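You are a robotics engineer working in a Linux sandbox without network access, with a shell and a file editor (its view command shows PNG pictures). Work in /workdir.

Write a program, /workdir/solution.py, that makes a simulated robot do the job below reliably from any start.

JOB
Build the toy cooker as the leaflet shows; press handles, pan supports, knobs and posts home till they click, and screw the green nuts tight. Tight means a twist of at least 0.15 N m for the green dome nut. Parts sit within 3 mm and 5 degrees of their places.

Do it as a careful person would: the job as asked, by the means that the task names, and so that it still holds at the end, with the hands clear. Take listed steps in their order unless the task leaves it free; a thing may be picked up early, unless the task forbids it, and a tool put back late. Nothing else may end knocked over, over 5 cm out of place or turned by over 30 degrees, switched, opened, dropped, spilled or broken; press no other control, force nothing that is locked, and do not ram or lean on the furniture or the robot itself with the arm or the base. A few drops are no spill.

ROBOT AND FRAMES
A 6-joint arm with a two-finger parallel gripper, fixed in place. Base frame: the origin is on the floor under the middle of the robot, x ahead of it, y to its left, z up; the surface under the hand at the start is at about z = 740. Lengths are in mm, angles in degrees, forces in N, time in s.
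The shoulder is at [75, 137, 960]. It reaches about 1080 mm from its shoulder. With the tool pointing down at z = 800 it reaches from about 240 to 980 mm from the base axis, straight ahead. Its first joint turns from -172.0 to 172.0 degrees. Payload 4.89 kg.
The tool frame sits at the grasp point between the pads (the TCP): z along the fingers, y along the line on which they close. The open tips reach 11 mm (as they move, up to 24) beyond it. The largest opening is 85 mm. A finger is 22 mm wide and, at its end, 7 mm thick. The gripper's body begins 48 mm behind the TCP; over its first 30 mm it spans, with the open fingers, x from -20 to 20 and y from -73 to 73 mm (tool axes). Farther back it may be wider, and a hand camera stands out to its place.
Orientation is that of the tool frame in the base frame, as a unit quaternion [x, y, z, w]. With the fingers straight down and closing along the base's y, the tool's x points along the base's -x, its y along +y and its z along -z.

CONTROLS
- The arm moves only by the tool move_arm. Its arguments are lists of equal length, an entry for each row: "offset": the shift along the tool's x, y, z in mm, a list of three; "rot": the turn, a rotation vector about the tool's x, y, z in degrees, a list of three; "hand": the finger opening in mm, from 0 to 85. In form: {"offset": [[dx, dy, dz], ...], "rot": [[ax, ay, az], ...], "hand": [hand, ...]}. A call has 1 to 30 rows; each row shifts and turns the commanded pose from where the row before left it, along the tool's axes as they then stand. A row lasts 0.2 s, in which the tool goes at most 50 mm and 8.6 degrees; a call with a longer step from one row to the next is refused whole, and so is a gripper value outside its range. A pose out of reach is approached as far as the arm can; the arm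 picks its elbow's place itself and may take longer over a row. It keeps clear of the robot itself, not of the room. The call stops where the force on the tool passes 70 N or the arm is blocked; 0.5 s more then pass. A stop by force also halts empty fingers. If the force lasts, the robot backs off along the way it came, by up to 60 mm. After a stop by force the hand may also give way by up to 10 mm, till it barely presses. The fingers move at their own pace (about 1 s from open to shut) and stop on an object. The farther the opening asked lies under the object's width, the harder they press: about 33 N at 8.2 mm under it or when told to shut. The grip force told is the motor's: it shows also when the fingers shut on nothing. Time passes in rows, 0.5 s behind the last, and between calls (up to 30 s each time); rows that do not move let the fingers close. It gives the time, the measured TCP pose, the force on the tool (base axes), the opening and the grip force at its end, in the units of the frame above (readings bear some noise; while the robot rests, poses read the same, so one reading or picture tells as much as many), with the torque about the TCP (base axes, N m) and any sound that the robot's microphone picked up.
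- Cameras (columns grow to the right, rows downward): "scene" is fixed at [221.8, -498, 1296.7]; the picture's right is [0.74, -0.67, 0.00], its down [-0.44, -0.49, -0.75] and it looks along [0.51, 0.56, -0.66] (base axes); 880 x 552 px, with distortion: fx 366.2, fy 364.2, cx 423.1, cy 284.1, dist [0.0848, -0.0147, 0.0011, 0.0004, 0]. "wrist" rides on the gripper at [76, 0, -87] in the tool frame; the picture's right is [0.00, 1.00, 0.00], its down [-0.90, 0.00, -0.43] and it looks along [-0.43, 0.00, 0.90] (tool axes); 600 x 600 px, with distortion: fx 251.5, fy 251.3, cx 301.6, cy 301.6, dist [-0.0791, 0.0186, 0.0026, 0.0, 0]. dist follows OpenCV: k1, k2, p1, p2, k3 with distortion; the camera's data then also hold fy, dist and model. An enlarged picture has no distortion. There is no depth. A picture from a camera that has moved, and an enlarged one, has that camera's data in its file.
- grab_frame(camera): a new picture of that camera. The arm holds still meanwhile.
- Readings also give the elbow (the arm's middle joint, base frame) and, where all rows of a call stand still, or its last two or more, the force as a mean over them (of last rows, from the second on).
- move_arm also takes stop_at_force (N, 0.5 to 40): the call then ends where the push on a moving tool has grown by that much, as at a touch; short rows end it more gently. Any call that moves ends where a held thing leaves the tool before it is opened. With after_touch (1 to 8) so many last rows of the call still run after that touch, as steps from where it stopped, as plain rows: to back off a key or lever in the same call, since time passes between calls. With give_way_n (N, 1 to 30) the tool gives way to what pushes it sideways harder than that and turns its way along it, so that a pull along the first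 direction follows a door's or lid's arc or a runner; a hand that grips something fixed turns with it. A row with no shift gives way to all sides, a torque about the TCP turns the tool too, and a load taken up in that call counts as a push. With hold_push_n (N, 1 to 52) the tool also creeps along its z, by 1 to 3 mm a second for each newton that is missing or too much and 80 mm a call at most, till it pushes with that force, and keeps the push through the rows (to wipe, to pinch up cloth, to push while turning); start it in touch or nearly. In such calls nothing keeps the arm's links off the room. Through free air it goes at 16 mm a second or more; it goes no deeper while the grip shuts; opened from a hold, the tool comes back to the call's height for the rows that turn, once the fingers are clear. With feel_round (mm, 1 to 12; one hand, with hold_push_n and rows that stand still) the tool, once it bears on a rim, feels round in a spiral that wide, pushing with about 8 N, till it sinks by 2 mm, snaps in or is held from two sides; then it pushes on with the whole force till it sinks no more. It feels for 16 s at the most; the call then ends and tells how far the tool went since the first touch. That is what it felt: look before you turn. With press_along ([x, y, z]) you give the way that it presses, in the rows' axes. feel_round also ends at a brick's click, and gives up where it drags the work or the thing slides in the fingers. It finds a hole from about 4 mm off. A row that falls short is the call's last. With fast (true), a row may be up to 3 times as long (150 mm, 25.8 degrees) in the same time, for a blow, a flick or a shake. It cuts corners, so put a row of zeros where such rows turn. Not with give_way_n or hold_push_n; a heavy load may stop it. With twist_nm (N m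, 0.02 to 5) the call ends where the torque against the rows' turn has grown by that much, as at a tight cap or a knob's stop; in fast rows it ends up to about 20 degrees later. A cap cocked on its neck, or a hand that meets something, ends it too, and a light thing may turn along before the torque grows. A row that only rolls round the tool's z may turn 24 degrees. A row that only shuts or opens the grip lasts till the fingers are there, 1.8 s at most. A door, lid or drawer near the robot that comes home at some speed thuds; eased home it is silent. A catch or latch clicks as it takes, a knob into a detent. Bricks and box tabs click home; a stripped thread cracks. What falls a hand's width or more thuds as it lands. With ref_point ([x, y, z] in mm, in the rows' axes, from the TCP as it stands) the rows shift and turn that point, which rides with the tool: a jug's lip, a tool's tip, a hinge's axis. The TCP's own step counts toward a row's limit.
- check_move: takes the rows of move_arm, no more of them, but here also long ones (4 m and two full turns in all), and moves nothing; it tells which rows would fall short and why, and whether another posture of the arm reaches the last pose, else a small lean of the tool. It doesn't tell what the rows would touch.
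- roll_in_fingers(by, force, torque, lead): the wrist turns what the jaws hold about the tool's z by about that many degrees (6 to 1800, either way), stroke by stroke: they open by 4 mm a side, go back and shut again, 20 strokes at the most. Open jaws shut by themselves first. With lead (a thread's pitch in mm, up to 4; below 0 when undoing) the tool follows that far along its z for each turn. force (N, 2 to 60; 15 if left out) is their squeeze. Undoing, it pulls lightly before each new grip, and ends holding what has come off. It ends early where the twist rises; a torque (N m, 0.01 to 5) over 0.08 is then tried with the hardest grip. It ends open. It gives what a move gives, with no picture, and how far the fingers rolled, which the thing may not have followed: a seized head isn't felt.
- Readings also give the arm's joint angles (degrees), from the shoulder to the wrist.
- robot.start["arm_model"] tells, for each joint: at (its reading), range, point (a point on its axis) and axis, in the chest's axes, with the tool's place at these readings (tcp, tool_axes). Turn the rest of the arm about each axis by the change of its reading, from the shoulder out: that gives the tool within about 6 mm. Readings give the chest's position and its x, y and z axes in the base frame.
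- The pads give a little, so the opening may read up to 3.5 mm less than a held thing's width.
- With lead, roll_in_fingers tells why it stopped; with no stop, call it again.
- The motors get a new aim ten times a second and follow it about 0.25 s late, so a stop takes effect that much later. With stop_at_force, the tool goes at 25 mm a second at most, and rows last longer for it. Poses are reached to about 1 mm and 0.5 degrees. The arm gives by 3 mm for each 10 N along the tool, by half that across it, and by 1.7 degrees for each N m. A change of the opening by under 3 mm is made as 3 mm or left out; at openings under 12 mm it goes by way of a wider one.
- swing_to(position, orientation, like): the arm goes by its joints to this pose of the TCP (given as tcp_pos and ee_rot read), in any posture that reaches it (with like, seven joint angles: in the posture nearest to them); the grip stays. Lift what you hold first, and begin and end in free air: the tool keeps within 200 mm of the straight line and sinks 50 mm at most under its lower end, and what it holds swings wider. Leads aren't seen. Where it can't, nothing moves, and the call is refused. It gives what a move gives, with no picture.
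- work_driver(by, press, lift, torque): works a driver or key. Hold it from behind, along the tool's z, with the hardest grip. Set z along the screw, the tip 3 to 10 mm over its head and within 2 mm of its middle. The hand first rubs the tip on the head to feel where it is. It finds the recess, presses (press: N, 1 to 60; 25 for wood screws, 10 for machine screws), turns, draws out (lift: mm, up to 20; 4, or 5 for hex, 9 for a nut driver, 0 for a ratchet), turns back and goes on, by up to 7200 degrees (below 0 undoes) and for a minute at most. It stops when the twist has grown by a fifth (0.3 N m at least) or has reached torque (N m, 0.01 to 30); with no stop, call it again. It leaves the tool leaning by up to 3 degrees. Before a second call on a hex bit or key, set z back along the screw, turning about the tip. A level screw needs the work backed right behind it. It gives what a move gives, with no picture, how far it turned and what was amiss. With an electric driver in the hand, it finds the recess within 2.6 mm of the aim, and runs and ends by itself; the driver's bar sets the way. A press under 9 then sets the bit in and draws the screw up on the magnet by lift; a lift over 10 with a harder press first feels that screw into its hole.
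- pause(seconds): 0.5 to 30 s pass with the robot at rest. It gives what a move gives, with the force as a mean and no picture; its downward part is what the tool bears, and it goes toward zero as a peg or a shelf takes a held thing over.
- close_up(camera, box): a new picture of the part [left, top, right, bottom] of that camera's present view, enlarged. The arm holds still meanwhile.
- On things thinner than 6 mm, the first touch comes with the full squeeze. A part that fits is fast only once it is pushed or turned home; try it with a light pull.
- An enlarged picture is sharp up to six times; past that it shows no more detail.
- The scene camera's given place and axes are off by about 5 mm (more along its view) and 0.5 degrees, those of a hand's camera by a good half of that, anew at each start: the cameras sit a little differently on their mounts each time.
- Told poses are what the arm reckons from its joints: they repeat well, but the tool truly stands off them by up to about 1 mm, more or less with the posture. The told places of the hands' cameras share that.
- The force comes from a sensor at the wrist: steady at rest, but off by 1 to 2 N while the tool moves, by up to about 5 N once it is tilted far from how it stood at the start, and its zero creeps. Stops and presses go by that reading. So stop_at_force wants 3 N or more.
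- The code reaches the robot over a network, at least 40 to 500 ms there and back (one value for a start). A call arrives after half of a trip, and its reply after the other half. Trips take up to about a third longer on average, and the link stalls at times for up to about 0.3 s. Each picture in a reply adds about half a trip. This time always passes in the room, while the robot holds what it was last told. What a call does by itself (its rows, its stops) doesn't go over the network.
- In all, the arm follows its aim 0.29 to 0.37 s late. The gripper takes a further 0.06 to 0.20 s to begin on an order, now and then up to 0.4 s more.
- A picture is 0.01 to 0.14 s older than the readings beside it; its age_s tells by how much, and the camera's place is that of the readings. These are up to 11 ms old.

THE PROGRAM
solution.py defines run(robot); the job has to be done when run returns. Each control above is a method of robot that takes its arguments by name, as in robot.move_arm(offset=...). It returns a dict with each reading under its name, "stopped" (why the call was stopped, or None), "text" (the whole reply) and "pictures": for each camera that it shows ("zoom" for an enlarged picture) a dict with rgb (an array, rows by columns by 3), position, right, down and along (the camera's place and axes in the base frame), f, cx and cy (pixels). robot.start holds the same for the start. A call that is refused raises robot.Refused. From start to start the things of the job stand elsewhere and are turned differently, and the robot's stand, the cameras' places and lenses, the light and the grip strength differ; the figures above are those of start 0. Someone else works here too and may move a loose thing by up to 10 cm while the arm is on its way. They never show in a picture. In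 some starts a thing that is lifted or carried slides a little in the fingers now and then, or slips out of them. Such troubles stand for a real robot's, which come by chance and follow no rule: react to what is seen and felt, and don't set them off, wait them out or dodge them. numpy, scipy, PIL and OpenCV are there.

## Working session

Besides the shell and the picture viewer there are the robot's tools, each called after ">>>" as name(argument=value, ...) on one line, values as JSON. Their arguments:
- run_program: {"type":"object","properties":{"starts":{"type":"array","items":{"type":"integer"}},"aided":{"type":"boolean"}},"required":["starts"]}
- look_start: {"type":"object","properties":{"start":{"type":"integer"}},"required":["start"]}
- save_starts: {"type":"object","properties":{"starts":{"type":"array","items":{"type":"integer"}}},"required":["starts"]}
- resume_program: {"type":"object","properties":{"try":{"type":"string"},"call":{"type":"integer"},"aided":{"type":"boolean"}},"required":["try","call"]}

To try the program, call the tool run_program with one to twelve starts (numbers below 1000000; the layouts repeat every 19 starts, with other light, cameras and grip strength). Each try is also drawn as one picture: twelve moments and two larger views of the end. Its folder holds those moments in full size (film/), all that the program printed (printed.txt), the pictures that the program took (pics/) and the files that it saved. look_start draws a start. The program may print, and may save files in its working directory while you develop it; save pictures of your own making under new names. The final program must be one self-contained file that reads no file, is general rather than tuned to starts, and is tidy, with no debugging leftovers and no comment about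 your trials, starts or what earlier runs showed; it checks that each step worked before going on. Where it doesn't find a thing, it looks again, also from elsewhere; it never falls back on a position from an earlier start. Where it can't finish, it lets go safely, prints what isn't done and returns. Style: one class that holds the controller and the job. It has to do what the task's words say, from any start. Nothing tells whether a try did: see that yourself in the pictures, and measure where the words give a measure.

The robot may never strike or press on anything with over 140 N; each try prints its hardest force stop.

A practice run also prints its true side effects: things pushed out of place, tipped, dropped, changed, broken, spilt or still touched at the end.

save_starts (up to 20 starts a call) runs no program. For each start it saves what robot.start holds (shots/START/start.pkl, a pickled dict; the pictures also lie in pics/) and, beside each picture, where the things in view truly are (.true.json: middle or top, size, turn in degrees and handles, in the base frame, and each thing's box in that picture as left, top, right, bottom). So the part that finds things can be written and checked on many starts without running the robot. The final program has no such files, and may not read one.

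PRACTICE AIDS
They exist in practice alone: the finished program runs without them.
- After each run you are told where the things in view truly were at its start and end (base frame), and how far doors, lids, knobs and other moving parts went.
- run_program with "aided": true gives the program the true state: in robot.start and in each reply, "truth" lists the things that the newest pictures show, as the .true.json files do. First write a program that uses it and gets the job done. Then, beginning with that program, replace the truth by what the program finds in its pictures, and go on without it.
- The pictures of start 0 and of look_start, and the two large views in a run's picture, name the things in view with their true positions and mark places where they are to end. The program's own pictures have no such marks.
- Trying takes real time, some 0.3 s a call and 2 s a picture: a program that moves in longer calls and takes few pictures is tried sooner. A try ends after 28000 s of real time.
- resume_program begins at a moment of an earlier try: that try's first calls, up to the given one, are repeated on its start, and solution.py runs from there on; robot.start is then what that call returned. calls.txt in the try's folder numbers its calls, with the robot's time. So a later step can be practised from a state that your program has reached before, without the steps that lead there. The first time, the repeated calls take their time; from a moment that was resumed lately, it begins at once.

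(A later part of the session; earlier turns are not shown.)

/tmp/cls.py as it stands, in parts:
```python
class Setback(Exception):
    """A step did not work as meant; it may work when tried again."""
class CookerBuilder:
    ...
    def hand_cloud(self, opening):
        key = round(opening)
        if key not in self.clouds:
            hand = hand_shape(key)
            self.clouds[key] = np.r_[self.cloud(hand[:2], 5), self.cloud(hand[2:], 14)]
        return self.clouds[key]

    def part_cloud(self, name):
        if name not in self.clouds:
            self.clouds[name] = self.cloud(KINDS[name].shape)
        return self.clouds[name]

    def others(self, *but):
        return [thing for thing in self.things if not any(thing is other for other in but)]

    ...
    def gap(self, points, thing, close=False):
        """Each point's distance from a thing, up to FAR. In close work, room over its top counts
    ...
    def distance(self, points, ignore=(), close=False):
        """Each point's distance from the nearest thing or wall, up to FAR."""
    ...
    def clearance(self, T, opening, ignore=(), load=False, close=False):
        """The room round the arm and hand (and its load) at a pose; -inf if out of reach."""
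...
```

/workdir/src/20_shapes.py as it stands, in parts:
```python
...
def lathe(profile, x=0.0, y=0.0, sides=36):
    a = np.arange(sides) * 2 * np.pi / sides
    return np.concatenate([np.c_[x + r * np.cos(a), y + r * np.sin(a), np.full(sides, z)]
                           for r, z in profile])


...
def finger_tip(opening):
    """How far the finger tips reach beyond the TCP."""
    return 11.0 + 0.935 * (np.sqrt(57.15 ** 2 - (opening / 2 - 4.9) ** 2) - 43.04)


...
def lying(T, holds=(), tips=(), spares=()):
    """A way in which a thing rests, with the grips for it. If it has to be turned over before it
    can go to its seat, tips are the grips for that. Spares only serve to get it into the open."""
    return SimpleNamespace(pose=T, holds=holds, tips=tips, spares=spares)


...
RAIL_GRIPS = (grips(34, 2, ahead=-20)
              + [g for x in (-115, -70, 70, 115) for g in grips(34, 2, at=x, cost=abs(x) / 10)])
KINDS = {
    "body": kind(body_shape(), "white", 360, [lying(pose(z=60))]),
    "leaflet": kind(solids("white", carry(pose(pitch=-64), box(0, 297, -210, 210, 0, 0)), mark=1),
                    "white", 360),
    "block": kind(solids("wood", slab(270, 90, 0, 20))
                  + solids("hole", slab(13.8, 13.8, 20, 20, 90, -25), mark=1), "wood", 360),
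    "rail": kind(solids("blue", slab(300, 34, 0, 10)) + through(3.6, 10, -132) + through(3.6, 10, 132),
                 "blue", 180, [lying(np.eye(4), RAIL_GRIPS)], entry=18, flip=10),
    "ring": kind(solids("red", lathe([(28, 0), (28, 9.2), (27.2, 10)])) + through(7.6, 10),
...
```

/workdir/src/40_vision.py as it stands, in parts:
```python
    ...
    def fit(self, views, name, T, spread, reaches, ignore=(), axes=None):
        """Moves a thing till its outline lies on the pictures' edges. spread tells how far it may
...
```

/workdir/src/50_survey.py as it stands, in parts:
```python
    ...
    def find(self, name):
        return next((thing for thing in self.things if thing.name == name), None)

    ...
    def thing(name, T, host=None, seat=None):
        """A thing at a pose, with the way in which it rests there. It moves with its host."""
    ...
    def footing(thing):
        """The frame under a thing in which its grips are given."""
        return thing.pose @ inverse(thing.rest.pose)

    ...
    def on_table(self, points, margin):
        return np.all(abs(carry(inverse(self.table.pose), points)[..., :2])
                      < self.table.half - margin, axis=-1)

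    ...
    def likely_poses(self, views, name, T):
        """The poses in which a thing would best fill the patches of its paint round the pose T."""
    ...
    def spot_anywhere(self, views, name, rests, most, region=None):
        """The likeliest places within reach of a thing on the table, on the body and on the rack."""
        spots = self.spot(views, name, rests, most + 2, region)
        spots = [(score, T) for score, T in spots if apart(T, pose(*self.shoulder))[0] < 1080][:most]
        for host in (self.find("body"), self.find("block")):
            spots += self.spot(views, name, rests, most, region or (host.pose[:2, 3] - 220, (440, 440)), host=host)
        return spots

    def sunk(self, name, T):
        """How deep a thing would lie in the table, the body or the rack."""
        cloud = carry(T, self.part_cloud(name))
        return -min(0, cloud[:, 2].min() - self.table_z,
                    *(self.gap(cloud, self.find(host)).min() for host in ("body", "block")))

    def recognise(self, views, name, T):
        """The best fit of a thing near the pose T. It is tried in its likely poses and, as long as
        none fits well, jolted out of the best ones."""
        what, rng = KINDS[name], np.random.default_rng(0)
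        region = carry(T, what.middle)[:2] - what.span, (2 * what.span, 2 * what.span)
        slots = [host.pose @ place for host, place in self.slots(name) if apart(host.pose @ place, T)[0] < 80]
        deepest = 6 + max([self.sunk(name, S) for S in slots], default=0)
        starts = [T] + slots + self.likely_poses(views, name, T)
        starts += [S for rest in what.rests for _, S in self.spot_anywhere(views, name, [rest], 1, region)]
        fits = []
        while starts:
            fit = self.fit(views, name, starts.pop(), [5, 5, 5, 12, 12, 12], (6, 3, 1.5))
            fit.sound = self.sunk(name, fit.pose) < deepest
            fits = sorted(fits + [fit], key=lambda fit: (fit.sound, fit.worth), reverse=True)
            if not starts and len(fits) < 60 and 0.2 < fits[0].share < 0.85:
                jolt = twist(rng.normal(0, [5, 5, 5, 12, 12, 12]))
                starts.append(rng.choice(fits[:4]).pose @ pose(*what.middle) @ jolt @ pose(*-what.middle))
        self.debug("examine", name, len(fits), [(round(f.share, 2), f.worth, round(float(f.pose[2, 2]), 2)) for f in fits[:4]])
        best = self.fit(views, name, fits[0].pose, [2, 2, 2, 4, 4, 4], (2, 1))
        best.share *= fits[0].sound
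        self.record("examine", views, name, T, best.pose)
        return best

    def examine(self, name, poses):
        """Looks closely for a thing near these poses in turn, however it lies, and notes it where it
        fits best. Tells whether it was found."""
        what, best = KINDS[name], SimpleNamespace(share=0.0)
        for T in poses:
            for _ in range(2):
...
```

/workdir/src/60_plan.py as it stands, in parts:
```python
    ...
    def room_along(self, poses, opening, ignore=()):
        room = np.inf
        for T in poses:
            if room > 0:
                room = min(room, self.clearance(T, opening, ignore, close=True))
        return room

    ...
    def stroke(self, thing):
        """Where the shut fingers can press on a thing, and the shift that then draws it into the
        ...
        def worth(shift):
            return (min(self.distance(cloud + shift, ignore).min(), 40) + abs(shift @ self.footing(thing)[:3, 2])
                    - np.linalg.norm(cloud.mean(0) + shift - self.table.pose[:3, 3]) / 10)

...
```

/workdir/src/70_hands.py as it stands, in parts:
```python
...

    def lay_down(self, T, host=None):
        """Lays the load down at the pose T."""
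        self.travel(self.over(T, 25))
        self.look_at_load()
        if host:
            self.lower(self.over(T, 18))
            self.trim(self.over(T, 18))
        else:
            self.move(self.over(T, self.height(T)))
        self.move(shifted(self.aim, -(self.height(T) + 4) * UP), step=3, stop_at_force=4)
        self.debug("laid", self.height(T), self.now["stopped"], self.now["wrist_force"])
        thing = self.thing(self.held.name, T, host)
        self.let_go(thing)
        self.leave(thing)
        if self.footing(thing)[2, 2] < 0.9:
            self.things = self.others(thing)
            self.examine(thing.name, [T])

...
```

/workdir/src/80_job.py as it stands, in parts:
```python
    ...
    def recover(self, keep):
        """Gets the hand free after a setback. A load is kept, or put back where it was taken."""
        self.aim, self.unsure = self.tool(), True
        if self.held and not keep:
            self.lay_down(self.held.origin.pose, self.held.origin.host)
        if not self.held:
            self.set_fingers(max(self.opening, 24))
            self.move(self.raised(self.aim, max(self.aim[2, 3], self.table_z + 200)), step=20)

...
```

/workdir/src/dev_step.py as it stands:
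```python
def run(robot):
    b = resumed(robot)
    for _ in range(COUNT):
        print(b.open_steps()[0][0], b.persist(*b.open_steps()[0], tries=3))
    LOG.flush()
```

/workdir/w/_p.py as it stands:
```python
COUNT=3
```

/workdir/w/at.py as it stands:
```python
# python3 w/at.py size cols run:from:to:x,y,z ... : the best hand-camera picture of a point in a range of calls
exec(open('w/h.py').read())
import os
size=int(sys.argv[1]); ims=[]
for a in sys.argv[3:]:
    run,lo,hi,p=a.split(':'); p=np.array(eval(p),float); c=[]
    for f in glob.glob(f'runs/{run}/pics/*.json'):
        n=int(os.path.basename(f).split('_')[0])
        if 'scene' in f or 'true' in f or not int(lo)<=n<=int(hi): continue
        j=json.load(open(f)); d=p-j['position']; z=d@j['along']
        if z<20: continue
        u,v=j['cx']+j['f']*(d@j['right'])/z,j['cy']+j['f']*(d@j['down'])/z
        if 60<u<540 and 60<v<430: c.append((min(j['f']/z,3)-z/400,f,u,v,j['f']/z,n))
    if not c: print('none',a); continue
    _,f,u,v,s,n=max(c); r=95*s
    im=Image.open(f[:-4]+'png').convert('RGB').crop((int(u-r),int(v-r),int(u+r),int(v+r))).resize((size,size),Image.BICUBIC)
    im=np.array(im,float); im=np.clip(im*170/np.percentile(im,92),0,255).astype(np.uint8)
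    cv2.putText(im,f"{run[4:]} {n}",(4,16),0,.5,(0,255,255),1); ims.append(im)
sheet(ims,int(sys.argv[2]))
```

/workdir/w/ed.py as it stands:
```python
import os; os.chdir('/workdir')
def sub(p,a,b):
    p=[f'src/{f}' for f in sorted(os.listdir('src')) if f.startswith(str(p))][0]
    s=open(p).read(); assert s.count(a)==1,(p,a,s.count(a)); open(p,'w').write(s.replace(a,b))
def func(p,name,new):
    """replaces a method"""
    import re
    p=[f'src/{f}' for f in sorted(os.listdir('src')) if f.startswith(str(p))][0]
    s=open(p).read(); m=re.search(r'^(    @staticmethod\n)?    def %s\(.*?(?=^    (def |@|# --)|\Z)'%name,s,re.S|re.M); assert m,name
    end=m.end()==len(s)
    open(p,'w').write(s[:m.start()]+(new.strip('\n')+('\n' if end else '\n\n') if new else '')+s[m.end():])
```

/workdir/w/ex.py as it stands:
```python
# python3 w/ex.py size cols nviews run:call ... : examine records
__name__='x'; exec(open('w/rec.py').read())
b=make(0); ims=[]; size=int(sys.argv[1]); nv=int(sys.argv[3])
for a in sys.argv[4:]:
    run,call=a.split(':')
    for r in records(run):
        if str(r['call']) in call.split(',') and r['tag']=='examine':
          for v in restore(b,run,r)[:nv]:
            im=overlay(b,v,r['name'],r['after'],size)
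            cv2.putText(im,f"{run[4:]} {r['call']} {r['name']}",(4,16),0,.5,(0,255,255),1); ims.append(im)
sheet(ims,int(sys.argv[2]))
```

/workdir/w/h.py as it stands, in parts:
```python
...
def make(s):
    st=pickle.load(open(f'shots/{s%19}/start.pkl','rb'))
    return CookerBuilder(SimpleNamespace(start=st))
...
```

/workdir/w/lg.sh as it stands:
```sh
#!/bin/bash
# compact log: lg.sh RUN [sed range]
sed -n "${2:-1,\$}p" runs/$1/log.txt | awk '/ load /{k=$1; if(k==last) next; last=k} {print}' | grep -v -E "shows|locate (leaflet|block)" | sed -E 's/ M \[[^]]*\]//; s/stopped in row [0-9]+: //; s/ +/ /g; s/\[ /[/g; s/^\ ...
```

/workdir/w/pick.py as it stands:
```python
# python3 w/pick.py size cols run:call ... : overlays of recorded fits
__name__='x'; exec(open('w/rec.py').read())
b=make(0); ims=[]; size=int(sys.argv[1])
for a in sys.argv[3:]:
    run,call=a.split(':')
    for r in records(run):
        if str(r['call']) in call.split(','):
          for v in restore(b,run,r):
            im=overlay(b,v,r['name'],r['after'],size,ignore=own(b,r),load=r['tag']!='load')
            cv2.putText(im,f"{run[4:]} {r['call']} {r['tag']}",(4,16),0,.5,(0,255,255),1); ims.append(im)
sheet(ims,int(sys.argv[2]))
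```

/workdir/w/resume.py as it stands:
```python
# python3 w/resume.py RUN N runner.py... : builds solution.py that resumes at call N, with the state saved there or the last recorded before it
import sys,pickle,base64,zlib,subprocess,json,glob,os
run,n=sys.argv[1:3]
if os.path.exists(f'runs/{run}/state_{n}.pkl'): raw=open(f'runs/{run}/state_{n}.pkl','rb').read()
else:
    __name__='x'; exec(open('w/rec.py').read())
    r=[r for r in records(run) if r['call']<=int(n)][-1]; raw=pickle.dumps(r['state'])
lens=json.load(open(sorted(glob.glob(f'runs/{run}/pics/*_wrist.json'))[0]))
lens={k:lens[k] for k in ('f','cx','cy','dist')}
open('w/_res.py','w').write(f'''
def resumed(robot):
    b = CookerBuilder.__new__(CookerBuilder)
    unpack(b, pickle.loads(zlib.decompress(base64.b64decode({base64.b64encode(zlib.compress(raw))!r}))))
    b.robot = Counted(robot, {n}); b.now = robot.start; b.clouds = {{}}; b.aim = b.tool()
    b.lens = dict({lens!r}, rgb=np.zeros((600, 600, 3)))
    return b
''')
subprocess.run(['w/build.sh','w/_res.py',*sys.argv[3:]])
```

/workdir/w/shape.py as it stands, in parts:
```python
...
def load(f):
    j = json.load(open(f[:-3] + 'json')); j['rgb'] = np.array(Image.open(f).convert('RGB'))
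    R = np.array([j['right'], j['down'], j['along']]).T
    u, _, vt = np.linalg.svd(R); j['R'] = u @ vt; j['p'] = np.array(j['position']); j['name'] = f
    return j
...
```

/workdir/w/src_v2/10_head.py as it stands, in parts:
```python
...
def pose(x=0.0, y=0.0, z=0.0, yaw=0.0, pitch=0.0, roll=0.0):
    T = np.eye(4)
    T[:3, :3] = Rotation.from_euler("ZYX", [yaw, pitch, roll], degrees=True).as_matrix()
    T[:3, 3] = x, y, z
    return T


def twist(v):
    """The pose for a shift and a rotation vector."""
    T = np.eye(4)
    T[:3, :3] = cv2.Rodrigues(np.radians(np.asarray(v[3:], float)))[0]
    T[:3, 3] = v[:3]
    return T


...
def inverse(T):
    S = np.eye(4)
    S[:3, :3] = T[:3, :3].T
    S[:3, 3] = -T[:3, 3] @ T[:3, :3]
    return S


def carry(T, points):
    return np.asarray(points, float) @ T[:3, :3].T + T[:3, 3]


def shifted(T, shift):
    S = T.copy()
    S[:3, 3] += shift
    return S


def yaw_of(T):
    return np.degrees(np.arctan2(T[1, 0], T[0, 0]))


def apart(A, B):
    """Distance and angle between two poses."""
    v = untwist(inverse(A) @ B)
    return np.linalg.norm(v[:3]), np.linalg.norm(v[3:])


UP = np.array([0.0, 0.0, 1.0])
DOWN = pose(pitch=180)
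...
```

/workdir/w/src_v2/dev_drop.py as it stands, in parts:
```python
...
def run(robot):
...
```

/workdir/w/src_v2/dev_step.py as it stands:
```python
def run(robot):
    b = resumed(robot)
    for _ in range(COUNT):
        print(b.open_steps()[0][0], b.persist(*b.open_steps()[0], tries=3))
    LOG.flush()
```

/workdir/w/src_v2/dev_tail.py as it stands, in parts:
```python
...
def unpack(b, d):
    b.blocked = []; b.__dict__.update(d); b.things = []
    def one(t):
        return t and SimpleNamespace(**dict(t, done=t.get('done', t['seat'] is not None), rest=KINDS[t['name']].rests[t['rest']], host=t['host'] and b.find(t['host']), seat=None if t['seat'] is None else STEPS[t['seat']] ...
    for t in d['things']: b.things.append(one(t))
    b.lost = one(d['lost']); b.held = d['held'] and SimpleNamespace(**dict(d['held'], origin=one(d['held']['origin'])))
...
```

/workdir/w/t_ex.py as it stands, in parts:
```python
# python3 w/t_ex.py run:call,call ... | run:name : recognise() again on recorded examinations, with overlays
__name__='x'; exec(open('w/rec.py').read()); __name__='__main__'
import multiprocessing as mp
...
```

```bash
cd /workdir; python3 w/ex.py 300 5 4 025_start82:153; cp w/a.png w/b.png; python3 w/pick.py 300 5 025_start82:155,171,179,185,193; python3 -c "
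from PIL import Image
a=Image.open('w/a.png');b=Image.open('w/b.png');c=Image.new('RGB',(1500,a.height+b.height));c.paste(b,(0,0));c.paste(a,(0,b.height));c.save('w/a.png')"; S=300 python3 - <<'E'
import subprocess,shutil
shutil.copy('/workdir/w/a.png','/workdir/w/c.png')
print(subprocess.run('cd /workdir; python3 w/t_ex.py 025_start82:153,477,512 025_start85:998 025_start79:post 025_start83:post',shell=True,capture_output=True,text=True).stdout)
E
```

```text
025_start82 153 blue handle: old 0.81/480 new 0.80/480/648 moved 0 rest 1 tilt 1 z 0 3s
025_start82 477 support: old 0.86/918 new 0.86/920/1222 moved 0 rest 1 tilt 0 z 0 3s
025_start82 512 support: old 0.89/536 new 0.89/534/648 moved 0 rest 0 tilt 90 z 23 2s
025_start79 546 post: old 0.09/-375 new 0.07/-127/159 moved 129 rest 1 tilt 2 z 1 3s
025_start79 556 post: old 0.02/-290 new 0.44/58/408 moved 120 rest 0 tilt 2 z 29 7s
025_start79 564 post: old 0.21/-281 new 0.20/-242/602 moved 6 rest 2 tilt 72 z 221 10s
025_start79 573 post: old 0.12/-339 new 0.77/48/60 moved 165 rest 0 tilt 3 z 20 5s
025_start79 596 post: old 0.11/-352 new 0.65/22/54 moved 168 rest 0 tilt 1 z 20 2s
025_start79 607 post: old 0.19/-311 new 0.15/-230/386 moved 59 rest 0 tilt 7 z 15 3s
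025_start79 618 post: old 0.32/-219 new 0.32/-66/324 moved 63 rest 0 tilt 19 z 3 9s
025_start79 641 post: old 0.10/-353 new 0.11/39/55 moved 162 rest 0 tilt 4 z 22 2s
025_start79 652 post: old 0.17/-326 new 0.97/497/527 moved 31 rest 0 tilt 0 z 36 10s
025_start79 663 post: old 0.32/-224 new 0.86/458/558 moved 30 rest 0 tilt 0 z 36 10s
025_start79 687 post: old 0.11/-377 new 0.06/-134/158 moved 128 rest 1 tilt 2 z 1 3s
025_start79 697 post: old 0.03/-286 new 0.37/-2/422 moved 117 rest 0 tilt 1 z 29 7s
025_start79 706 post: old 0.08/-357 new 0.86/53/59 moved 162 rest 0 tilt 3 z 20 2s
025_start79 717 post: old 0.25/-230 new 0.24/-215/589 moved 4 rest 0 tilt 7 z 66 9s
025_start83 571 post: old 0.15/-353 new 0.07/-194/274 moved 159 rest 1 tilt 2 z 60 3s
025_start83 581 post: old 0.24/-130 new 0.16/-80/330 moved 51 rest 0 tilt 1 z 20 3s
025_start83 592 post: old 0.00/0 new 0.04/-409/771 moved 26 rest 2 tilt 7 z 62 2s
025_start83 602 post: old 0.17/-310 new 0.42/7/255 moved 94 rest 0 tilt 9 z 24 6s
025_start83 650 post: old 0.00/0 new 0.04/-569/753 moved 86 rest 2 tilt 4 z 58 2s
025_start83 660 post: old 0.00/0 new 0.11/-386/750 moved 100 rest 2 tilt 7 z 58 2s
025_start83 670 post: old 0.05/-435 new 0.05/-107/139 moved 127 rest 0 tilt 0 z 60 1s
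025_start83 681 post: old 0.11/-329 new 0.12/-232/398 moved 17 rest 0 tilt 17 z 8 2s
025_start83 705 post: old 0.10/-301 new 0.11/-555/755 moved 78 rest 2 tilt 4 z 60 2s
025_start83 715 post: old 0.35/-67 new 0.88/305/365 moved 28 rest 0 tilt 0 z 36 5s
025_start83 725 post: old 0.05/-433 new 0.03/-120/142 moved 128 rest 0 tilt 3 z 60 1s
025_start83 736 post: old 0.12/-334 new 0.15/-218/390 moved 28 rest 0 tilt 20 z 5 2s
025_start83 760 post: old 0.08/-399 new 0.05/-109/217 moved 136 rest 1 tilt 2 z 60 1s
025_start83 770 post: old 0.00/0 new 0.12/-471/731 moved 24 rest 2 tilt 6 z 59 2s
025_start83 780 post: old 0.07/-382 new 0.00/-128/128 moved 127 rest 0 tilt 4 z 60 1s
025_start83 791 post: old 0.11/-329 new 0.14/-285/459 moved 46 rest 0 tilt 6 z 23 1s
025_start83 813 post: old 0.00/0 new 0.03/-602/786 moved 21 rest 2 tilt 9 z 57 2s
025_start83 823 post: old 0.00/0 new 0.05/-426/764 moved 40 rest 1 tilt 7 z 59 2s
025_start83 833 post: old 0.05/-410 new 0.03/-127/153 moved 121 rest 0 tilt 2 z 60 1s
025_start83 844 post: old 0.10/-313 new 0.16/-255/475 moved 36 rest 0 tilt 3 z 22 1s
```

View /workdir/w/c.png

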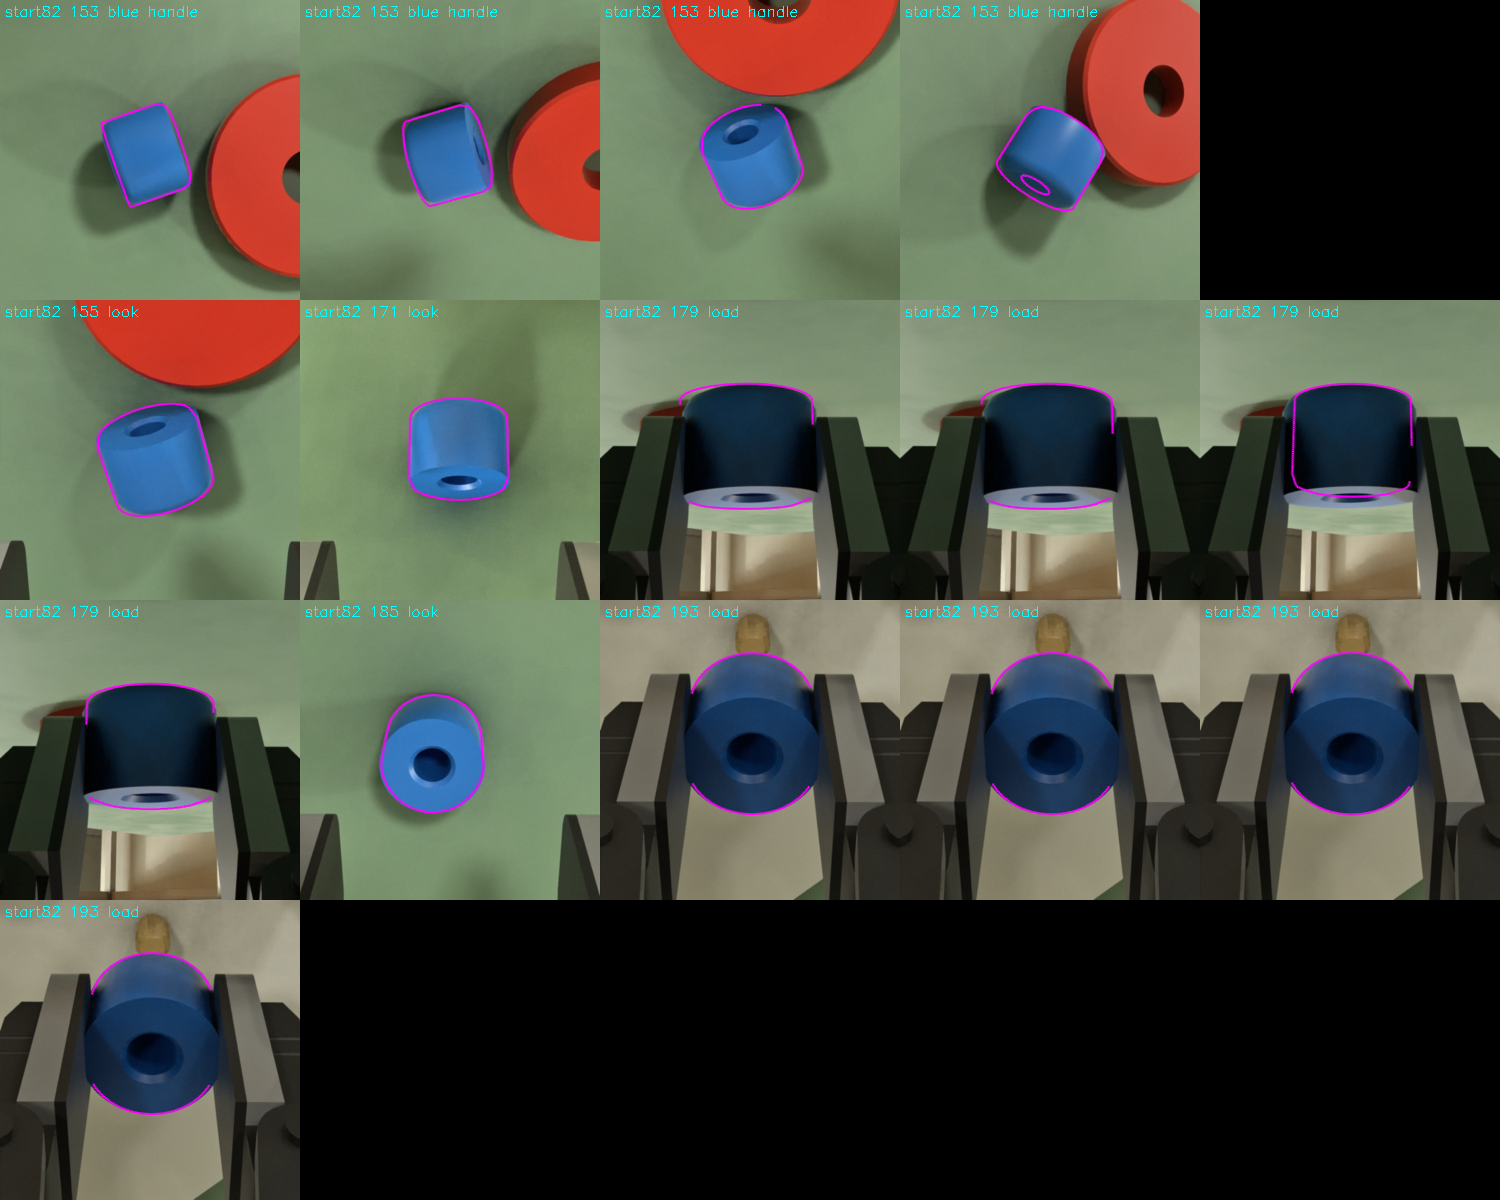

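```bash
cd /workdir; python3 - <<'E'
exec(open('/workdir/w/ed.py').read())
func(50,'recognise','''
    def recognise(self, views, name, T):
        """The best fit of a thing near the pose T. It is tried in its likely poses, jolted out of the
        best ones as long as none fits well, and at last turned end for end."""
        what, rng, fits = KINDS[name], np.random.default_rng(0), []
        region = carry(T, what.middle)[:2] - what.span, (2 * what.span, 2 * what.span)
        slots = [host.pose @ place for host, place in self.slots(name) if apart(host.pose @ place, T)[0] < 80]
        deepest = 6 + max([self.sunk(name, S) for S in slots], default=0)

        def attempt(S, change=np.zeros(6)):
            S = S @ pose(*what.middle) @ twist(change) @ pose(*-what.middle)
            fits.append(self.fit(views, name, S, [5, 5, 5, 12, 12, 12], (6, 3, 1.5)))
            fits[-1].sound = self.sunk(name, fits[-1].pose) < deepest
            fits.sort(key=lambda fit: (fit.sound, fit.worth), reverse=True)

        spots = [S for rest in what.rests for _, S in self.spot_anywhere(views, name, [rest], 1, region)]
        for S in [T] + slots + spots + self.likely_poses(views, name, T):
            attempt(S)
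        while len(fits) < 60 and 0.2 < fits[0].share < 0.85:
            attempt(rng.choice(fits[:4]).pose, rng.normal(0, [5, 5, 5, 12, 12, 12]))
        for S, change in itertools.product([fits[0].pose], 180 * np.eye(6)[3:]):
            attempt(S, change)
        self.debug("examine", name, len(fits), [(round(f.share, 2), f.worth, round(float(f.pose[2, 2]), 2)) for f in fits[:4]])
        best = self.fit(views, name, fits[0].pose, [2, 2, 2, 4, 4, 4], (2, 1))
        best.share *= fits[0].sound * min(1, best.points / 300)
        self.record("examine", views, name, T, best.pose)
        return best
''')
sub(70,'''    def lay_down(self, T, host=None):
        """Lays the load down at the pose T."""''','''    def lay_down(self, T, host=None, doubt=False):
        """Lays the load down at the pose T, and looks how it lies if that is in doubt."""''')
sub(70,'''        if self.footing(thing)[2, 2] < 0.9:''','''        if doubt or self.footing(thing)[2, 2] < 0.9:''')
sub(80,'''            self.lay_down(self.held.origin.pose, self.held.origin.host)''','''            origin = self.held.origin
            self.lay_down(origin.pose, origin.host, doubt=origin.host is None)''')
E
cat > w/t_drag.py <<'E'
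__name__='x'; exec(open('w/rec.py').read())
b=make(0)
for a in sys.argv[1:]:
    run,n,name=a.split(':'); name=name.replace('_',' ')
    unpack(b,pickle.load(open(f'runs/{run}/state_{n}.pkl','rb'))); t0=time.time()
    t=[t for t in b.things if t.name==name and t.seat is None][-1]
    try:
        T,s=b.stroke(t); print(a,t.pose[:3,3],'tool',T[:3,3],round(yaw_of(T)),'shift',s,round(time.time()-t0,1))
    except Setback as e: print(a,e,round(time.time()-t0,1))
E
python3 w/t_ex.py 025_start82:153; python3 w/t_drag.py 025_start81:152:spout 025_start85:153:red_handle 025_start82:512:support 025_start82:851:nut 025_start85:624:support; grep -E "rail" runs/025_start85/log.txt | grep -v shows | cut -c1-200 | tail -12
```

```text
025_start82 153 blue handle: old 0.81/480 new 0.89/574/682 moved 17 rest 1 tilt 1 z 0 3s
025_start81:152:spout [ 599.38 -158.28  751.49] tool [ 627.5  -167.05  783.22] 105 shift [ 43.47 -11.65   0.  ] 0.4
025_start85:153:red_handle no way to get at the red handle 1.4
025_start82:512:support [ 754.25 -297.92  762.71] tool [ 736.13 -300.55  809.13] 180 shift [ 11.65 -43.47   0.  ] 0.2
025_start82:851:nut [484.61  47.75 763.76] tool [480.    53.39 791.96] 180 shift [-31.82  31.82   0.  ] 0.4
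025_start85:624:support no way to get at the support 5.2
[1077 2458] examine rail [(0.18, 59, 0.99), (0.07, -129, 0.0), (0.11, -482, -0.84), (0.08, -467, -0.92), (0.09, 77, 0.98), (0.11, 83, 0.98)]
[1089 2486] examine rail [(0.04, -584, 1.0), (0.01, 258, -0.01), (0.03, -518, -0.6), (0.01, -236, -0.98), (0.01, -294, 0.96), (0.0, -235, 0.98)]
[1089 2486] SETBACK the rail is not in sight
[1103 2512] seek rail [(0.4, [632.0, 124.0, 741.0]), (0.16, [636.0, 304.0, 741.0]), (0.15, [628.0, -56.0, 741.0])]
[1114 2540] examine rail [(0.13, -676, 1.0), (0.06, -390, -0.81), (0.05, -459, -0.68), (0.08, -446, -0.93), (0.07, -308, 1.0), (0.05, -314, 1.0)]
[1126 2569] examine rail [(0.05, -572, 1.0), (0.0, 252, -0.0), (0.04, -541, -0.6), (0.0, -311, -0.81), (0.0, -294, 0.96), (0.0, -294, 0.96)]
[1137 2597] examine rail [(0.03, -660, 1.0), (0.0, 289, -0.01), (0.08, -323, -0.38), (0.03, -328, -0.37), (0.01, -406, 1.0), (0.01, -407, 1.0)]
[1137 2597] SETBACK the rail is not in sight
[1151 2622] seek rail [(0.4, [632.0, 124.0, 741.0]), (0.15, [636.0, 304.0, 741.0])]
[1162 2652] examine rail [(0.27, 124, 0.99), (0.05, -404, -0.67), (0.09, -370, -0.8), (0.05, -418, -0.94), (0.08, -307, 1.0), (0.06, -305, 1.0)]
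[1174 2679] examine rail [(0.03, -588, 1.0), (0.01, 252, -0.01), (0.03, -533, -0.59), (0.0, -241, -0.97), (0.0, -244, 0.98), (0.0, -242, 0.98)]
[1174 2679] SETBACK the rail is not in sight
```

```bash
cd /workdir; python3 - <<'E'
exec(open('/workdir/w/ed.py').read())
sub(50,'''        while len(fits) < 60 and 0.2 < fits[0].share < 0.85:
            attempt(rng.choice(fits[:4]).pose, rng.normal(0, [5, 5, 5, 12, 12, 12]))''','''        jolt = np.r_[3 + np.ptp(what.corners, axis=0) / 14, [min(12, 1200 / what.span)] * 3]
        while len(fits) < 60 and fits[0].share < 0.85 and fits[0].worth > -0.5 * fits[0].points:
            attempt(rng.choice(fits[:4]).pose, rng.normal(0, jolt))''')
sub(20,'''"blue", 180, [lying(np.eye(4), RAIL_GRIPS)], entry=18, flip=10),''','''"blue", 180, [lying(np.eye(4), RAIL_GRIPS), lying(pose(0, 5, 17, roll=90))], entry=18, flip=10),''')
sub(60,'''+ abs(shift @ self.footing(thing)[:3, 2])''','''+ 0.4 * abs(shift @ thing.pose[:3, 2])''')
E
S=370 NV=1 python3 w/t_ex.py 025_start85:153,624,1077,1089; grep -E "found (support|red)" runs/025_start85/log.txt | cut -c1-150; cp w/a.png w/b.png; python3 w/at.py 370 4 025_start85:130:153:690,-170,750
```

```text
025_start85 153 red handle: old 0.85/347 new 0.85/349/419 moved 0 rest 1 tilt 8 z -0 4s
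025_start85 1077 rail: old 0.08/77 new 0.99/894/914 moved 23 rest 1 tilt 1 z -0 3s
025_start85 1089 rail: old 0.01/212 new 0.94/446/496 moved 60 rest 1 tilt 0 z -1 3s
[153 335] found red handle [ 791.52 -112.89  752.59] rest 1 tilt 7.9 z -0.2 share 0.85 None False
[205 438] found red handle [ 791.7  -113.61  752.59] rest 1 tilt 6.3 z 0.0 share 0.89 None False
[410 932] found red handle [ 791.65 -114.45  752.18] rest 1 tilt 8.4 z -0.3 share 0.88 None False
[534 1236] found red handle [ 791.89 -113.2   752.59] rest 1 tilt 7.4 z 0.3 share 0.84 None False
[568 1313] found support [ 811.29 -108.61  768.2 ] rest 0 tilt 52.6 z 27.6 share 0.45 block False
[669 1549] found red handle [ 777.05 -104.49  752.57] rest 1 tilt 17.5 z 0.5 share 0.98 None False
[717 1649] found red handle [ 776.7  -104.46  753.71] rest 1 tilt 16.8 z 1.6 share 0.97 None False
[1052 2402] found red handle [ 787.84 -104.23  741.96] rest 0 tilt 16.0 z 1.4 share 0.4 None False
none 025_start85:130:153:690,-170,750Traceback (most recent call last):
  File "/workdir/w/at.py", line 19, in <module>
    sheet(ims,int(sys.argv[2]))
    ~~~~~^^^^^^^^^^^^^^^^^^^^^^
  File "<string>", line 38, in sheet
    return _nx.concatenate(arrs, 0, dtype=dtype, casting=casting)
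           ~~~~~~~~~~~~~~~^^^^^^^^^^^^^^^^^^^^^^^^^^^^^^^^^^^^^^^
ValueError: need at least one array to concatenate
```

View /workdir/w/b.png

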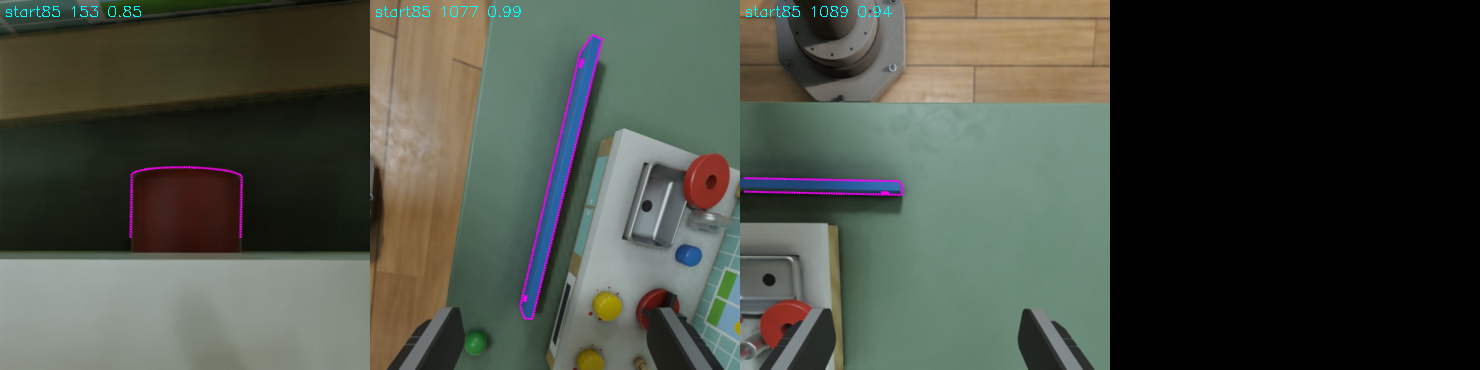

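```bash
cd /workdir; python3 - <<'E'
exec(open('/workdir/w/ed.py').read())
func(60,'stroke','''
    def stroke(self, thing):
        """Where the shut fingers can press on a thing, and the shift that then draws it into the
        open or tips it off its edge."""
        cloud, ignore = carry(thing.pose, self.cloud(KINDS[thing.name].shape, 4)), [thing, thing.host]
        middle, tight = cloud.mean(0), min(self.distance(cloud, ignore).min(), 0) - 3
        shifts, touches = [], []
        for shift in lathe([(45, 0)], sides=36):
            rooms = [self.distance(cloud + k * shift, ignore).min() for k in (0.3, 0.6, 1)]
            if min(rooms) > tight and self.on_table(middle + shift, 30):
                shifts.append((min(rooms[2], 40) + 0.4 * abs(shift @ thing.pose[:3, 2])
                               - np.linalg.norm(middle + shift - self.table.pose[:3, 3]) / 10, shift))
        for spot in middle + np.array(list(itertools.product(range(-30, 31, 6), range(-30, 31, 6), [0]))):
            off = np.linalg.norm((cloud - spot)[:, :2], axis=1)
            top, near = (cloud[off < radius, 2].max(initial=0) for radius in (6, 13))
            for yaw in range(0, 360, 15) if top > max(near - 2, middle[2]) else ():
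                T = pose(*spot[:2], top + finger_tip(0), yaw) @ DOWN
                room = self.room_along((T, shifted(T, 40 * UP)), 0, ignore)
                touches += [(min(room, 12) - np.linalg.norm(spot - middle) / 4, T)] * int(room > 2)
        for (_, shift), (_, T) in itertools.product(*(sorted(pairs, key=lambda pair: -pair[0])[:most]
                                                      for pairs, most in ((shifts, 12), (touches, 40)))):
            if self.room_along((shifted(T, shift), shifted(T, shift / 2)), 0, ignore) > 2:
                return T, shift
        raise Setback(f"no way to get at the {thing.name}")
''')
E
python3 w/t_drag.py 025_start81:152:spout 025_start85:153:red_handle 025_start82:512:support 025_start82:851:nut 025_start85:624:support; echo 'COUNT=1' > w/_p.py; python3 w/resume.py 025_start85 153 w/_p.py src/dev_step.py
```

```text
025_start81:152:spout [ 599.38 -158.28  751.49] tool [ 631.03 -168.85  783.22] -75 shift [44.32 -7.81  0.  ] 3.0
025_start85:153:red_handle no way to get at the red handle 0.5
025_start82:512:support [ 754.25 -297.92  762.71] tool [ 741.16 -297.88  809.13] 180 shift [  7.81 -44.32   0.  ] 0.9
025_start82:851:nut [484.61  47.75 763.76] tool [480.82  54.76 791.96] 180 shift [-28.93  34.47   0.  ] 1.3
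025_start85:624:support no way to get at the support 1.4
1971 solution.py
```

```bash
cd /workdir; cat > /tmp/t.py <<'E'
__name__='x'; exec(open('w/rec.py').read())
b=make(0); unpack(b,pickle.load(open('runs/025_start85/state_153.pkl','rb')))
t=[t for t in b.things if t.name=='red handle'][-1]; B=b.find('body').pose
for x in b.things:
    if x.name in('block','post','panel','red handle','spout','sink'): P=inverse(B)@x.pose; print(x.name,P[:3,3],round(yaw_of(P)),P[:3,2])
c=carry(inverse(B)@t.pose,b.part_cloud(t.name)); print(c.min(0),c.max(0))
m=c.mean(0)
for dy in (0,-3,-6,-9,-12,3,6):
  row=[]
  for yaw in (0,90,180,270):
    for lean in (0,):
      T=B@pose(m[0],m[1]+dy,c[:,2].max()+finger_tip(0),yaw)@DOWN
      hand=carry(T,b.hand_cloud(0)); row.append((round(b.clearance(T,0,[t],close=True),1),min(b.others(t),key=lambda o:b.gap(hand,o).min()).name))
  print(dy,row)
E
python3 /tmp/t.py
```

```text
block [226.64  11.65 -60.  ] 95 [0. 0. 1.]
post [260.13 -75.55 -40.  ] -175 [0. 0. 1.]
post [251.53  14.04 -40.  ] -175 [0. 0. 1.]
panel [201.76   9.26 -56.  ] 95 [0. 0. 1.]
sink [-85. -35. -18.] 0 [0. 0. 1.]
spout [-85.  25.   0.] 0 [0. 0. 1.]
red handle [162.17  27.1  -48.  ] -1 [-1.    0.02  0.  ]
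[144.01  15.66 -59.72] [162.33  37.68 -36.28]
0 [(np.float64(-7.3), 'body'), (np.float64(-9.3), 'body'), (np.float64(-7.3), 'body'), (np.float64(-9.3), 'body')]
-3 [(np.float64(-7.3), 'body'), (np.float64(-9.3), 'body'), (np.float64(-7.3), 'body'), (np.float64(-9.3), 'body')]
-6 [(np.float64(-7.3), 'body'), (np.float64(-9.3), 'body'), (np.float64(-7.3), 'body'), (np.float64(-9.3), 'body')]
-9 [(np.float64(-7.3), 'body'), (np.float64(-9.3), 'body'), (np.float64(-7.3), 'body'), (np.float64(-9.3), 'body')]
-12 [(np.float64(-7.3), 'body'), (np.float64(-9.3), 'body'), (np.float64(-7.3), 'body'), (np.float64(-9.3), 'body')]
3 [(np.float64(-7.3), 'body'), (np.float64(-9.3), 'body'), (np.float64(-7.3), 'body'), (np.float64(-9.3), 'body')]
6 [(np.float64(-7.3), 'body'), (np.float64(-9.3), 'body'), (np.float64(-7.3), 'body'), (np.float64(-9.3), 'body')]
```

```bash
cd /workdir; python3 - <<'E'
exec(open('/workdir/w/ed.py').read())
sub(60,'range(-30, 31, 6), range(-30, 31, 6)','range(-30, 31, 5), range(-30, 31, 5)')
sub(60,'for radius in (6, 13))','for radius in (9, 13))')
E
python3 w/t_drag.py 025_start81:152:spout 025_start85:153:red_handle 025_start82:512:support 025_start82:851:nut 025_start85:624:support; echo 'COUNT=1' > w/_p.py; python3 w/resume.py 025_start85 153 w/_p.py src/dev_step.py
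```

```text
025_start81:152:spout [ 599.38 -158.28  751.49] tool [ 631.03 -166.85  783.22] -75 shift [44.32 -7.81  0.  ] 8.1
025_start85:153:red_handle no way to get at the red handle 2.2
025_start82:512:support [ 754.25 -297.92  762.71] tool [ 743.16 -296.88  809.13] 180 shift [  7.81 -44.32   0.  ] 2.7
025_start82:851:nut [484.61  47.75 763.76] tool [475.82  54.76 791.96] 180 shift [-28.93  34.47   0.  ] 4.2
025_start85:624:support no way to get at the support 4.9
1971 solution.py
```

```bash
cd /workdir; cat >> /tmp/t.py <<'E'
print()
for x in (164,167,170,173):
  row=[]
  for yaw in (0,90,180,270):
      T=B@pose(x,m[1],c[:,2].max()+finger_tip(0),yaw)@DOWN
      hand=carry(T,b.hand_cloud(0)); row.append((float(round(b.clearance(T,0,[t],close=True),1)),min(b.others(t),key=lambda o:b.gap(hand,o).min()).name))
  print(x,row)
E
python3 /tmp/t.py | tail -4
```

```text
164 [(3.0, 'body'), (-0.5, 'panel'), (3.0, 'body'), (-2.3, 'panel')]
167 [(6.0, 'body'), (-2.0, 'panel'), (5.9, 'body'), (-1.5, 'panel')]
170 [(4.1, 'block'), (-2.3, 'panel'), (4.1, 'block'), (-2.3, 'panel')]
173 [(1.3, 'panel'), (-1.7, 'panel'), (1.3, 'panel'), (-2.3, 'panel')]
```

```bash
cd /workdir; cat > /tmp/t.py <<'E'
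__name__='x'; exec(open('w/rec.py').read())
import inspect,textwrap
b=make(0); unpack(b,pickle.load(open('runs/025_start85/state_153.pkl','rb')))
t=[t for t in b.things if t.name=='red handle'][-1]; B=b.find('body').pose
s=open('src/60_plan.py').read(); s=textwrap.dedent(s[s.index('    def stroke'):]).replace('    for (_, shift), (_, T)','    print(len(shifts),len(touches),[(round(a),(B[:3,:3].T@x).round().tolist()) for a,x in shifts][:20])\n    for (_, shift), (_, T)')
exec(s); stroke(b,t)
E
python3 /tmp/t.py 2>&1 | head -2
```

```text
8 0 [(-22, [-0.0, 45.0, 0.0]), (-26, [0.0, -45.0, 0.0]), (-16, [8.0, -44.0, 0.0]), (-10, [15.0, -42.0, 0.0]), (-15, [23.0, -39.0, 0.0]), (-19, [29.0, -34.0, 0.0]), (-14, [15.0, 42.0, 0.0]), (-12, [8.0, 44.0, 0.0])]
Traceback (most recent call last):
```

```bash
cd /workdir; python3 - <<'E'
exec(open('/workdir/w/ed.py').read())
sub(60,'''        cloud, ignore = carry(thing.pose, self.cloud(KINDS[thing.name].shape, 4)), [thing, thing.host]
''','''        what, ignore = KINDS[thing.name], [thing, thing.host]
        cloud = carry(thing.pose, np.r_[self.cloud(what.shape, 4), what.corners])
''')
sub(60,'max(near - 2, middle[2])','max(near - 3, middle[2])')
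E
python3 w/t_drag.py 025_start85:153:red_handle 025_start85:624:support; echo 'COUNT=1' > w/_p.py; python3 w/resume.py 025_start85 153 w/_p.py src/dev_step.py
```

```text
025_start85:153:red_handle [ 791.52 -112.89  752.59] tool [ 792.58 -118.1   788.48] 90 shift [-44.32  -7.81   0.  ] 3.7
025_start85:624:support no way to get at the support 5.2
1972 solution.py
```

>>> resume_program(try="025_start85", call=153)

```text
start 85: the program ran to its end; ended at 1256 s after 372 calls; force stops 0; side effects: none; picture: runs/026_start85/film.png
truly, at the start (base frame, mm): toy cooker body middle [765.0, 50.0, 779.0], turned -90.0 degrees; toy sink middle [803.0, 317.0, 756.0], turned 39.0 degrees; toy spout middle [590.0, -206.0, 748.0], turned -114.0 degrees; toy hob ring middle [636.0, 454.0, 745.0], turned 179.0 degrees; toy hob ring middle [929.0, 170.0, 745.0], turned 73.0 degrees; tiled back panel middle [775.0, -151.0, 788.0], turned 6.0 degrees; blue top rail middle [596.0, 154.0, 745.0], turned 101.0 degrees; red tap handle middle [710.0, -305.0, 749.0], turned 178.0 degrees; blue tap handle middle [719.0, 254.0, 749.0], turned -9.0 degrees; toy pan support middle [788.0, -378.0, 746.0], turned 176.0 degrees; toy cooker knob middle [886.0, 443.0, 749.0], turned 169.0 degrees; grooved post middle [779.0, -201.0, 807.0], turned -84.0 degrees; green dome nut middle [662.0, -282.0, 752.0], turned -47.0 degrees; toy pan support middle [950.0, -333.0, 746.0], turned -155.0 degrees; toy cooker knob middle [710.0, 405.0, 749.0], turned -80.0 degrees; grooved post middle [690.0, -210.0, 807.0], turned -84.0 degrees
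truly, at the end (base frame, mm): toy cooker body middle [765.0, 50.0, 779.0], turned -90.0 degrees; toy sink middle [730.0, 136.0, 798.0], turned 90.0 degrees; toy spout middle [774.0, 135.0, 822.0], turned -89.0 degrees; toy hob ring middle [636.0, 454.0, 745.0], turned 179.0 degrees; toy hob ring middle [929.0, 170.0, 745.0], turned 73.0 degrees; tiled back panel middle [775.0, -151.0, 788.0], turned 6.0 degrees; blue top rail middle [596.0, 154.0, 745.0], turned 101.0 degrees; red tap handle middle [735.0, -107.0, 752.0], turned 0.0 degrees; blue tap handle middle [719.0, 254.0, 749.0], turned -9.0 degrees; toy pan support middle [788.0, -378.0, 746.0], turned 176.0 degrees; toy cooker knob middle [886.0, 443.0, 749.0], turned 169.0 degrees; grooved post middle [779.0, -201.0, 807.0], turned -84.0 degrees; green dome nut middle [662.0, -282.0, 752.0], turned -47.0 degrees; toy pan support middle [950.0, -333.0, 746.0], turned -155.0 degrees; toy cooker knob middle [710.0, 405.0, 749.0], turned -80.0 degrees; grooved post middle [690.0, -210.0, 807.0], turned -84.0 degrees
Setback at the red handle: no way to take the red handle to its seat
Setback at the red handle: no way to take the red handle to its seat
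Setback at the red handle: the red handle is not in sight
red handle False
```

```bash
cd /workdir; W=110 w/lg.sh 026_start85 | grep -E "drag|found|SETB|seek" | head -50; python3 w/at.py 500 3 026_start85:1:12:780,-110,750 026_start85:200:400:735,-107,750 026_start85:100:150:735,-107,750
```

```text
158 drag red handle [-44.32 -7.81 0. ] -1.58 [-0.1, -0.3, 0.9]
159 dragged [-44.78 -8.3 -1.58] [0.2, -0.2, 0.3]
177 found red handle [785.37 -113.85 752.59] rest 1 tilt 5.7 z 0.0 share 0.82 None False
182 drag red handle [-44.32 -7.81 0. ] -1.38 [0.1, -0.1, 0.7]
183 dragged [-45.33 -8.95 -1.58] [0.1, -0.1, 0.0]
203 found red handle [784.1 -113.69 752.59] rest 1 tilt 5.2 z -0.4 share 0.81 None False
208 drag red handle [-44.32 -7.81 0. ] -1.48 [-0.3, -0.4, 0.7]
209 dragged [-44.44 -7.42 -1.58] [-0.1, -0.2, 0.0]
229 found red handle [780.09 -113.47 752.59] rest 1 tilt 6.0 z -0.8 share 0.81 None False
234 drag red handle [-44.32 -7.81 0. ] -1.48 [0.0, -0.3, 0.7]
235 dragged [-45.18 -6.12 -1.08] [0.2, -0.2, 0.1]
253 found red handle [778.69 -113.34 752.59] rest 1 tilt 6.0 z -1.1 share 0.82 None False
257 drag red handle [-44.32 -7.81 0. ] -1.68 [-0.1, -0.2, 0.4]
258 dragged [-45.09 -7.54 -1.38] [0.0, -0.2, -0.2]
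266 found red handle [766.7 -98.23 755.27] rest 1 tilt 14.4 z 3.1 share 0.62 None False
271 drag red handle [-44.32 -7.81 0. ] -0.07 [0.1, -0.1, 0.7]
272 dragged [-44.92 -7.79 -0.18] [0.1, -0.4, 0.1]
293 found red handle [760.06 -113.17 752.59] rest 1 tilt 4.5 z -0.1 share 0.86 None False
297 drag red handle [-44.32 -7.81 0. ] -1.28 [0.0, 0.1, 0.6]
298 dragged [-44.94 -8.27 -1.48] [-0.2, -0.2, 0.1]
319 found red handle [752.91 -113.08 752.59] rest 1 tilt 7.0 z -1.8 share 0.87 None False
319 SETBACK no way to take the red handle to its seat
337 drag red handle [-44.32 -7.81 0. ] -1.58 [-0.3, -0.2, 0.4]
338 dragged [-44.41 -7.89 -1.38] [0.1, -0.5, -0.5]
359 found red handle [753.69 -113.17 752.59] rest 1 tilt 6.3 z -1.2 share 0.86 None False
363 drag red handle [-44.32 -7.81 0. ] -1.58 [0.2, -0.2, 0.9]
364 dragged [-45.19 -7. -1.58] [0.7, -0.5, -0.1]
383 found red handle [747.12 -113.38 752.59] rest 1 tilt 2.2 z -0.4 share 0.84 None False
387 drag red handle [-42.29 -15.39 0. ] -1.58 [0.3, -0.5, 0.4]
388 dragged [-41.97 -15.92 -1.38] [0.3, -0.4, -0.5]
403 found red handle [746.7 -113.22 752.59] rest 1 tilt 2.5 z -1.0 share 0.85 None False
407 drag red handle [-44.32 -7.81 0. ] -1.38 [0.2, -0.4, 0.2]
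408 dragged [-43.7 -8.08 -1.68] [0.6, -0.3, -0.5]
428 found red handle [740.67 -113.62 752.59] rest 1 tilt 6.0 z -0.4 share 0.9 None False
432 drag red handle [-42.29 -15.39 0. ] -1.38 [0.3, -0.4, -0.1]
433 dragged [-42.11 -15.78 -1.58] [0.7, -0.1, -0.3]
455 found red handle [740.76 -113.84 752.59] rest 1 tilt 4.9 z 0.9 share 0.77 None False
459 drag red handle [-42.29 -15.39 0. ] -1.48 [0.2, -0.6, 0.3]
460 dragged [-40.17 -16.46 -1.38] [0.3, -0.5, -0.3]
482 found red handle [740.77 -113.63 752.59] rest 1 tilt 5.6 z -0.2 share 0.94 None False
486 drag red handle [-42.29 -15.39 0. ] -1.38 [0.4, -0.5, 0.4]
487 dragged [-42.61 -14.77 -1.18] [0.4, -0.3, -0.2]
509 found red handle [734.33 -113.82 752.59] rest 1 tilt 5.0 z 0.4 share 0.8 None False
509 SETBACK no way to take the red handle to its seat
523 seek red handle []
523 SETBACK the red handle is not in sight
none 026_start85:1:12:780,-110,750
none 026_start85:100:150:735,-107,750
```

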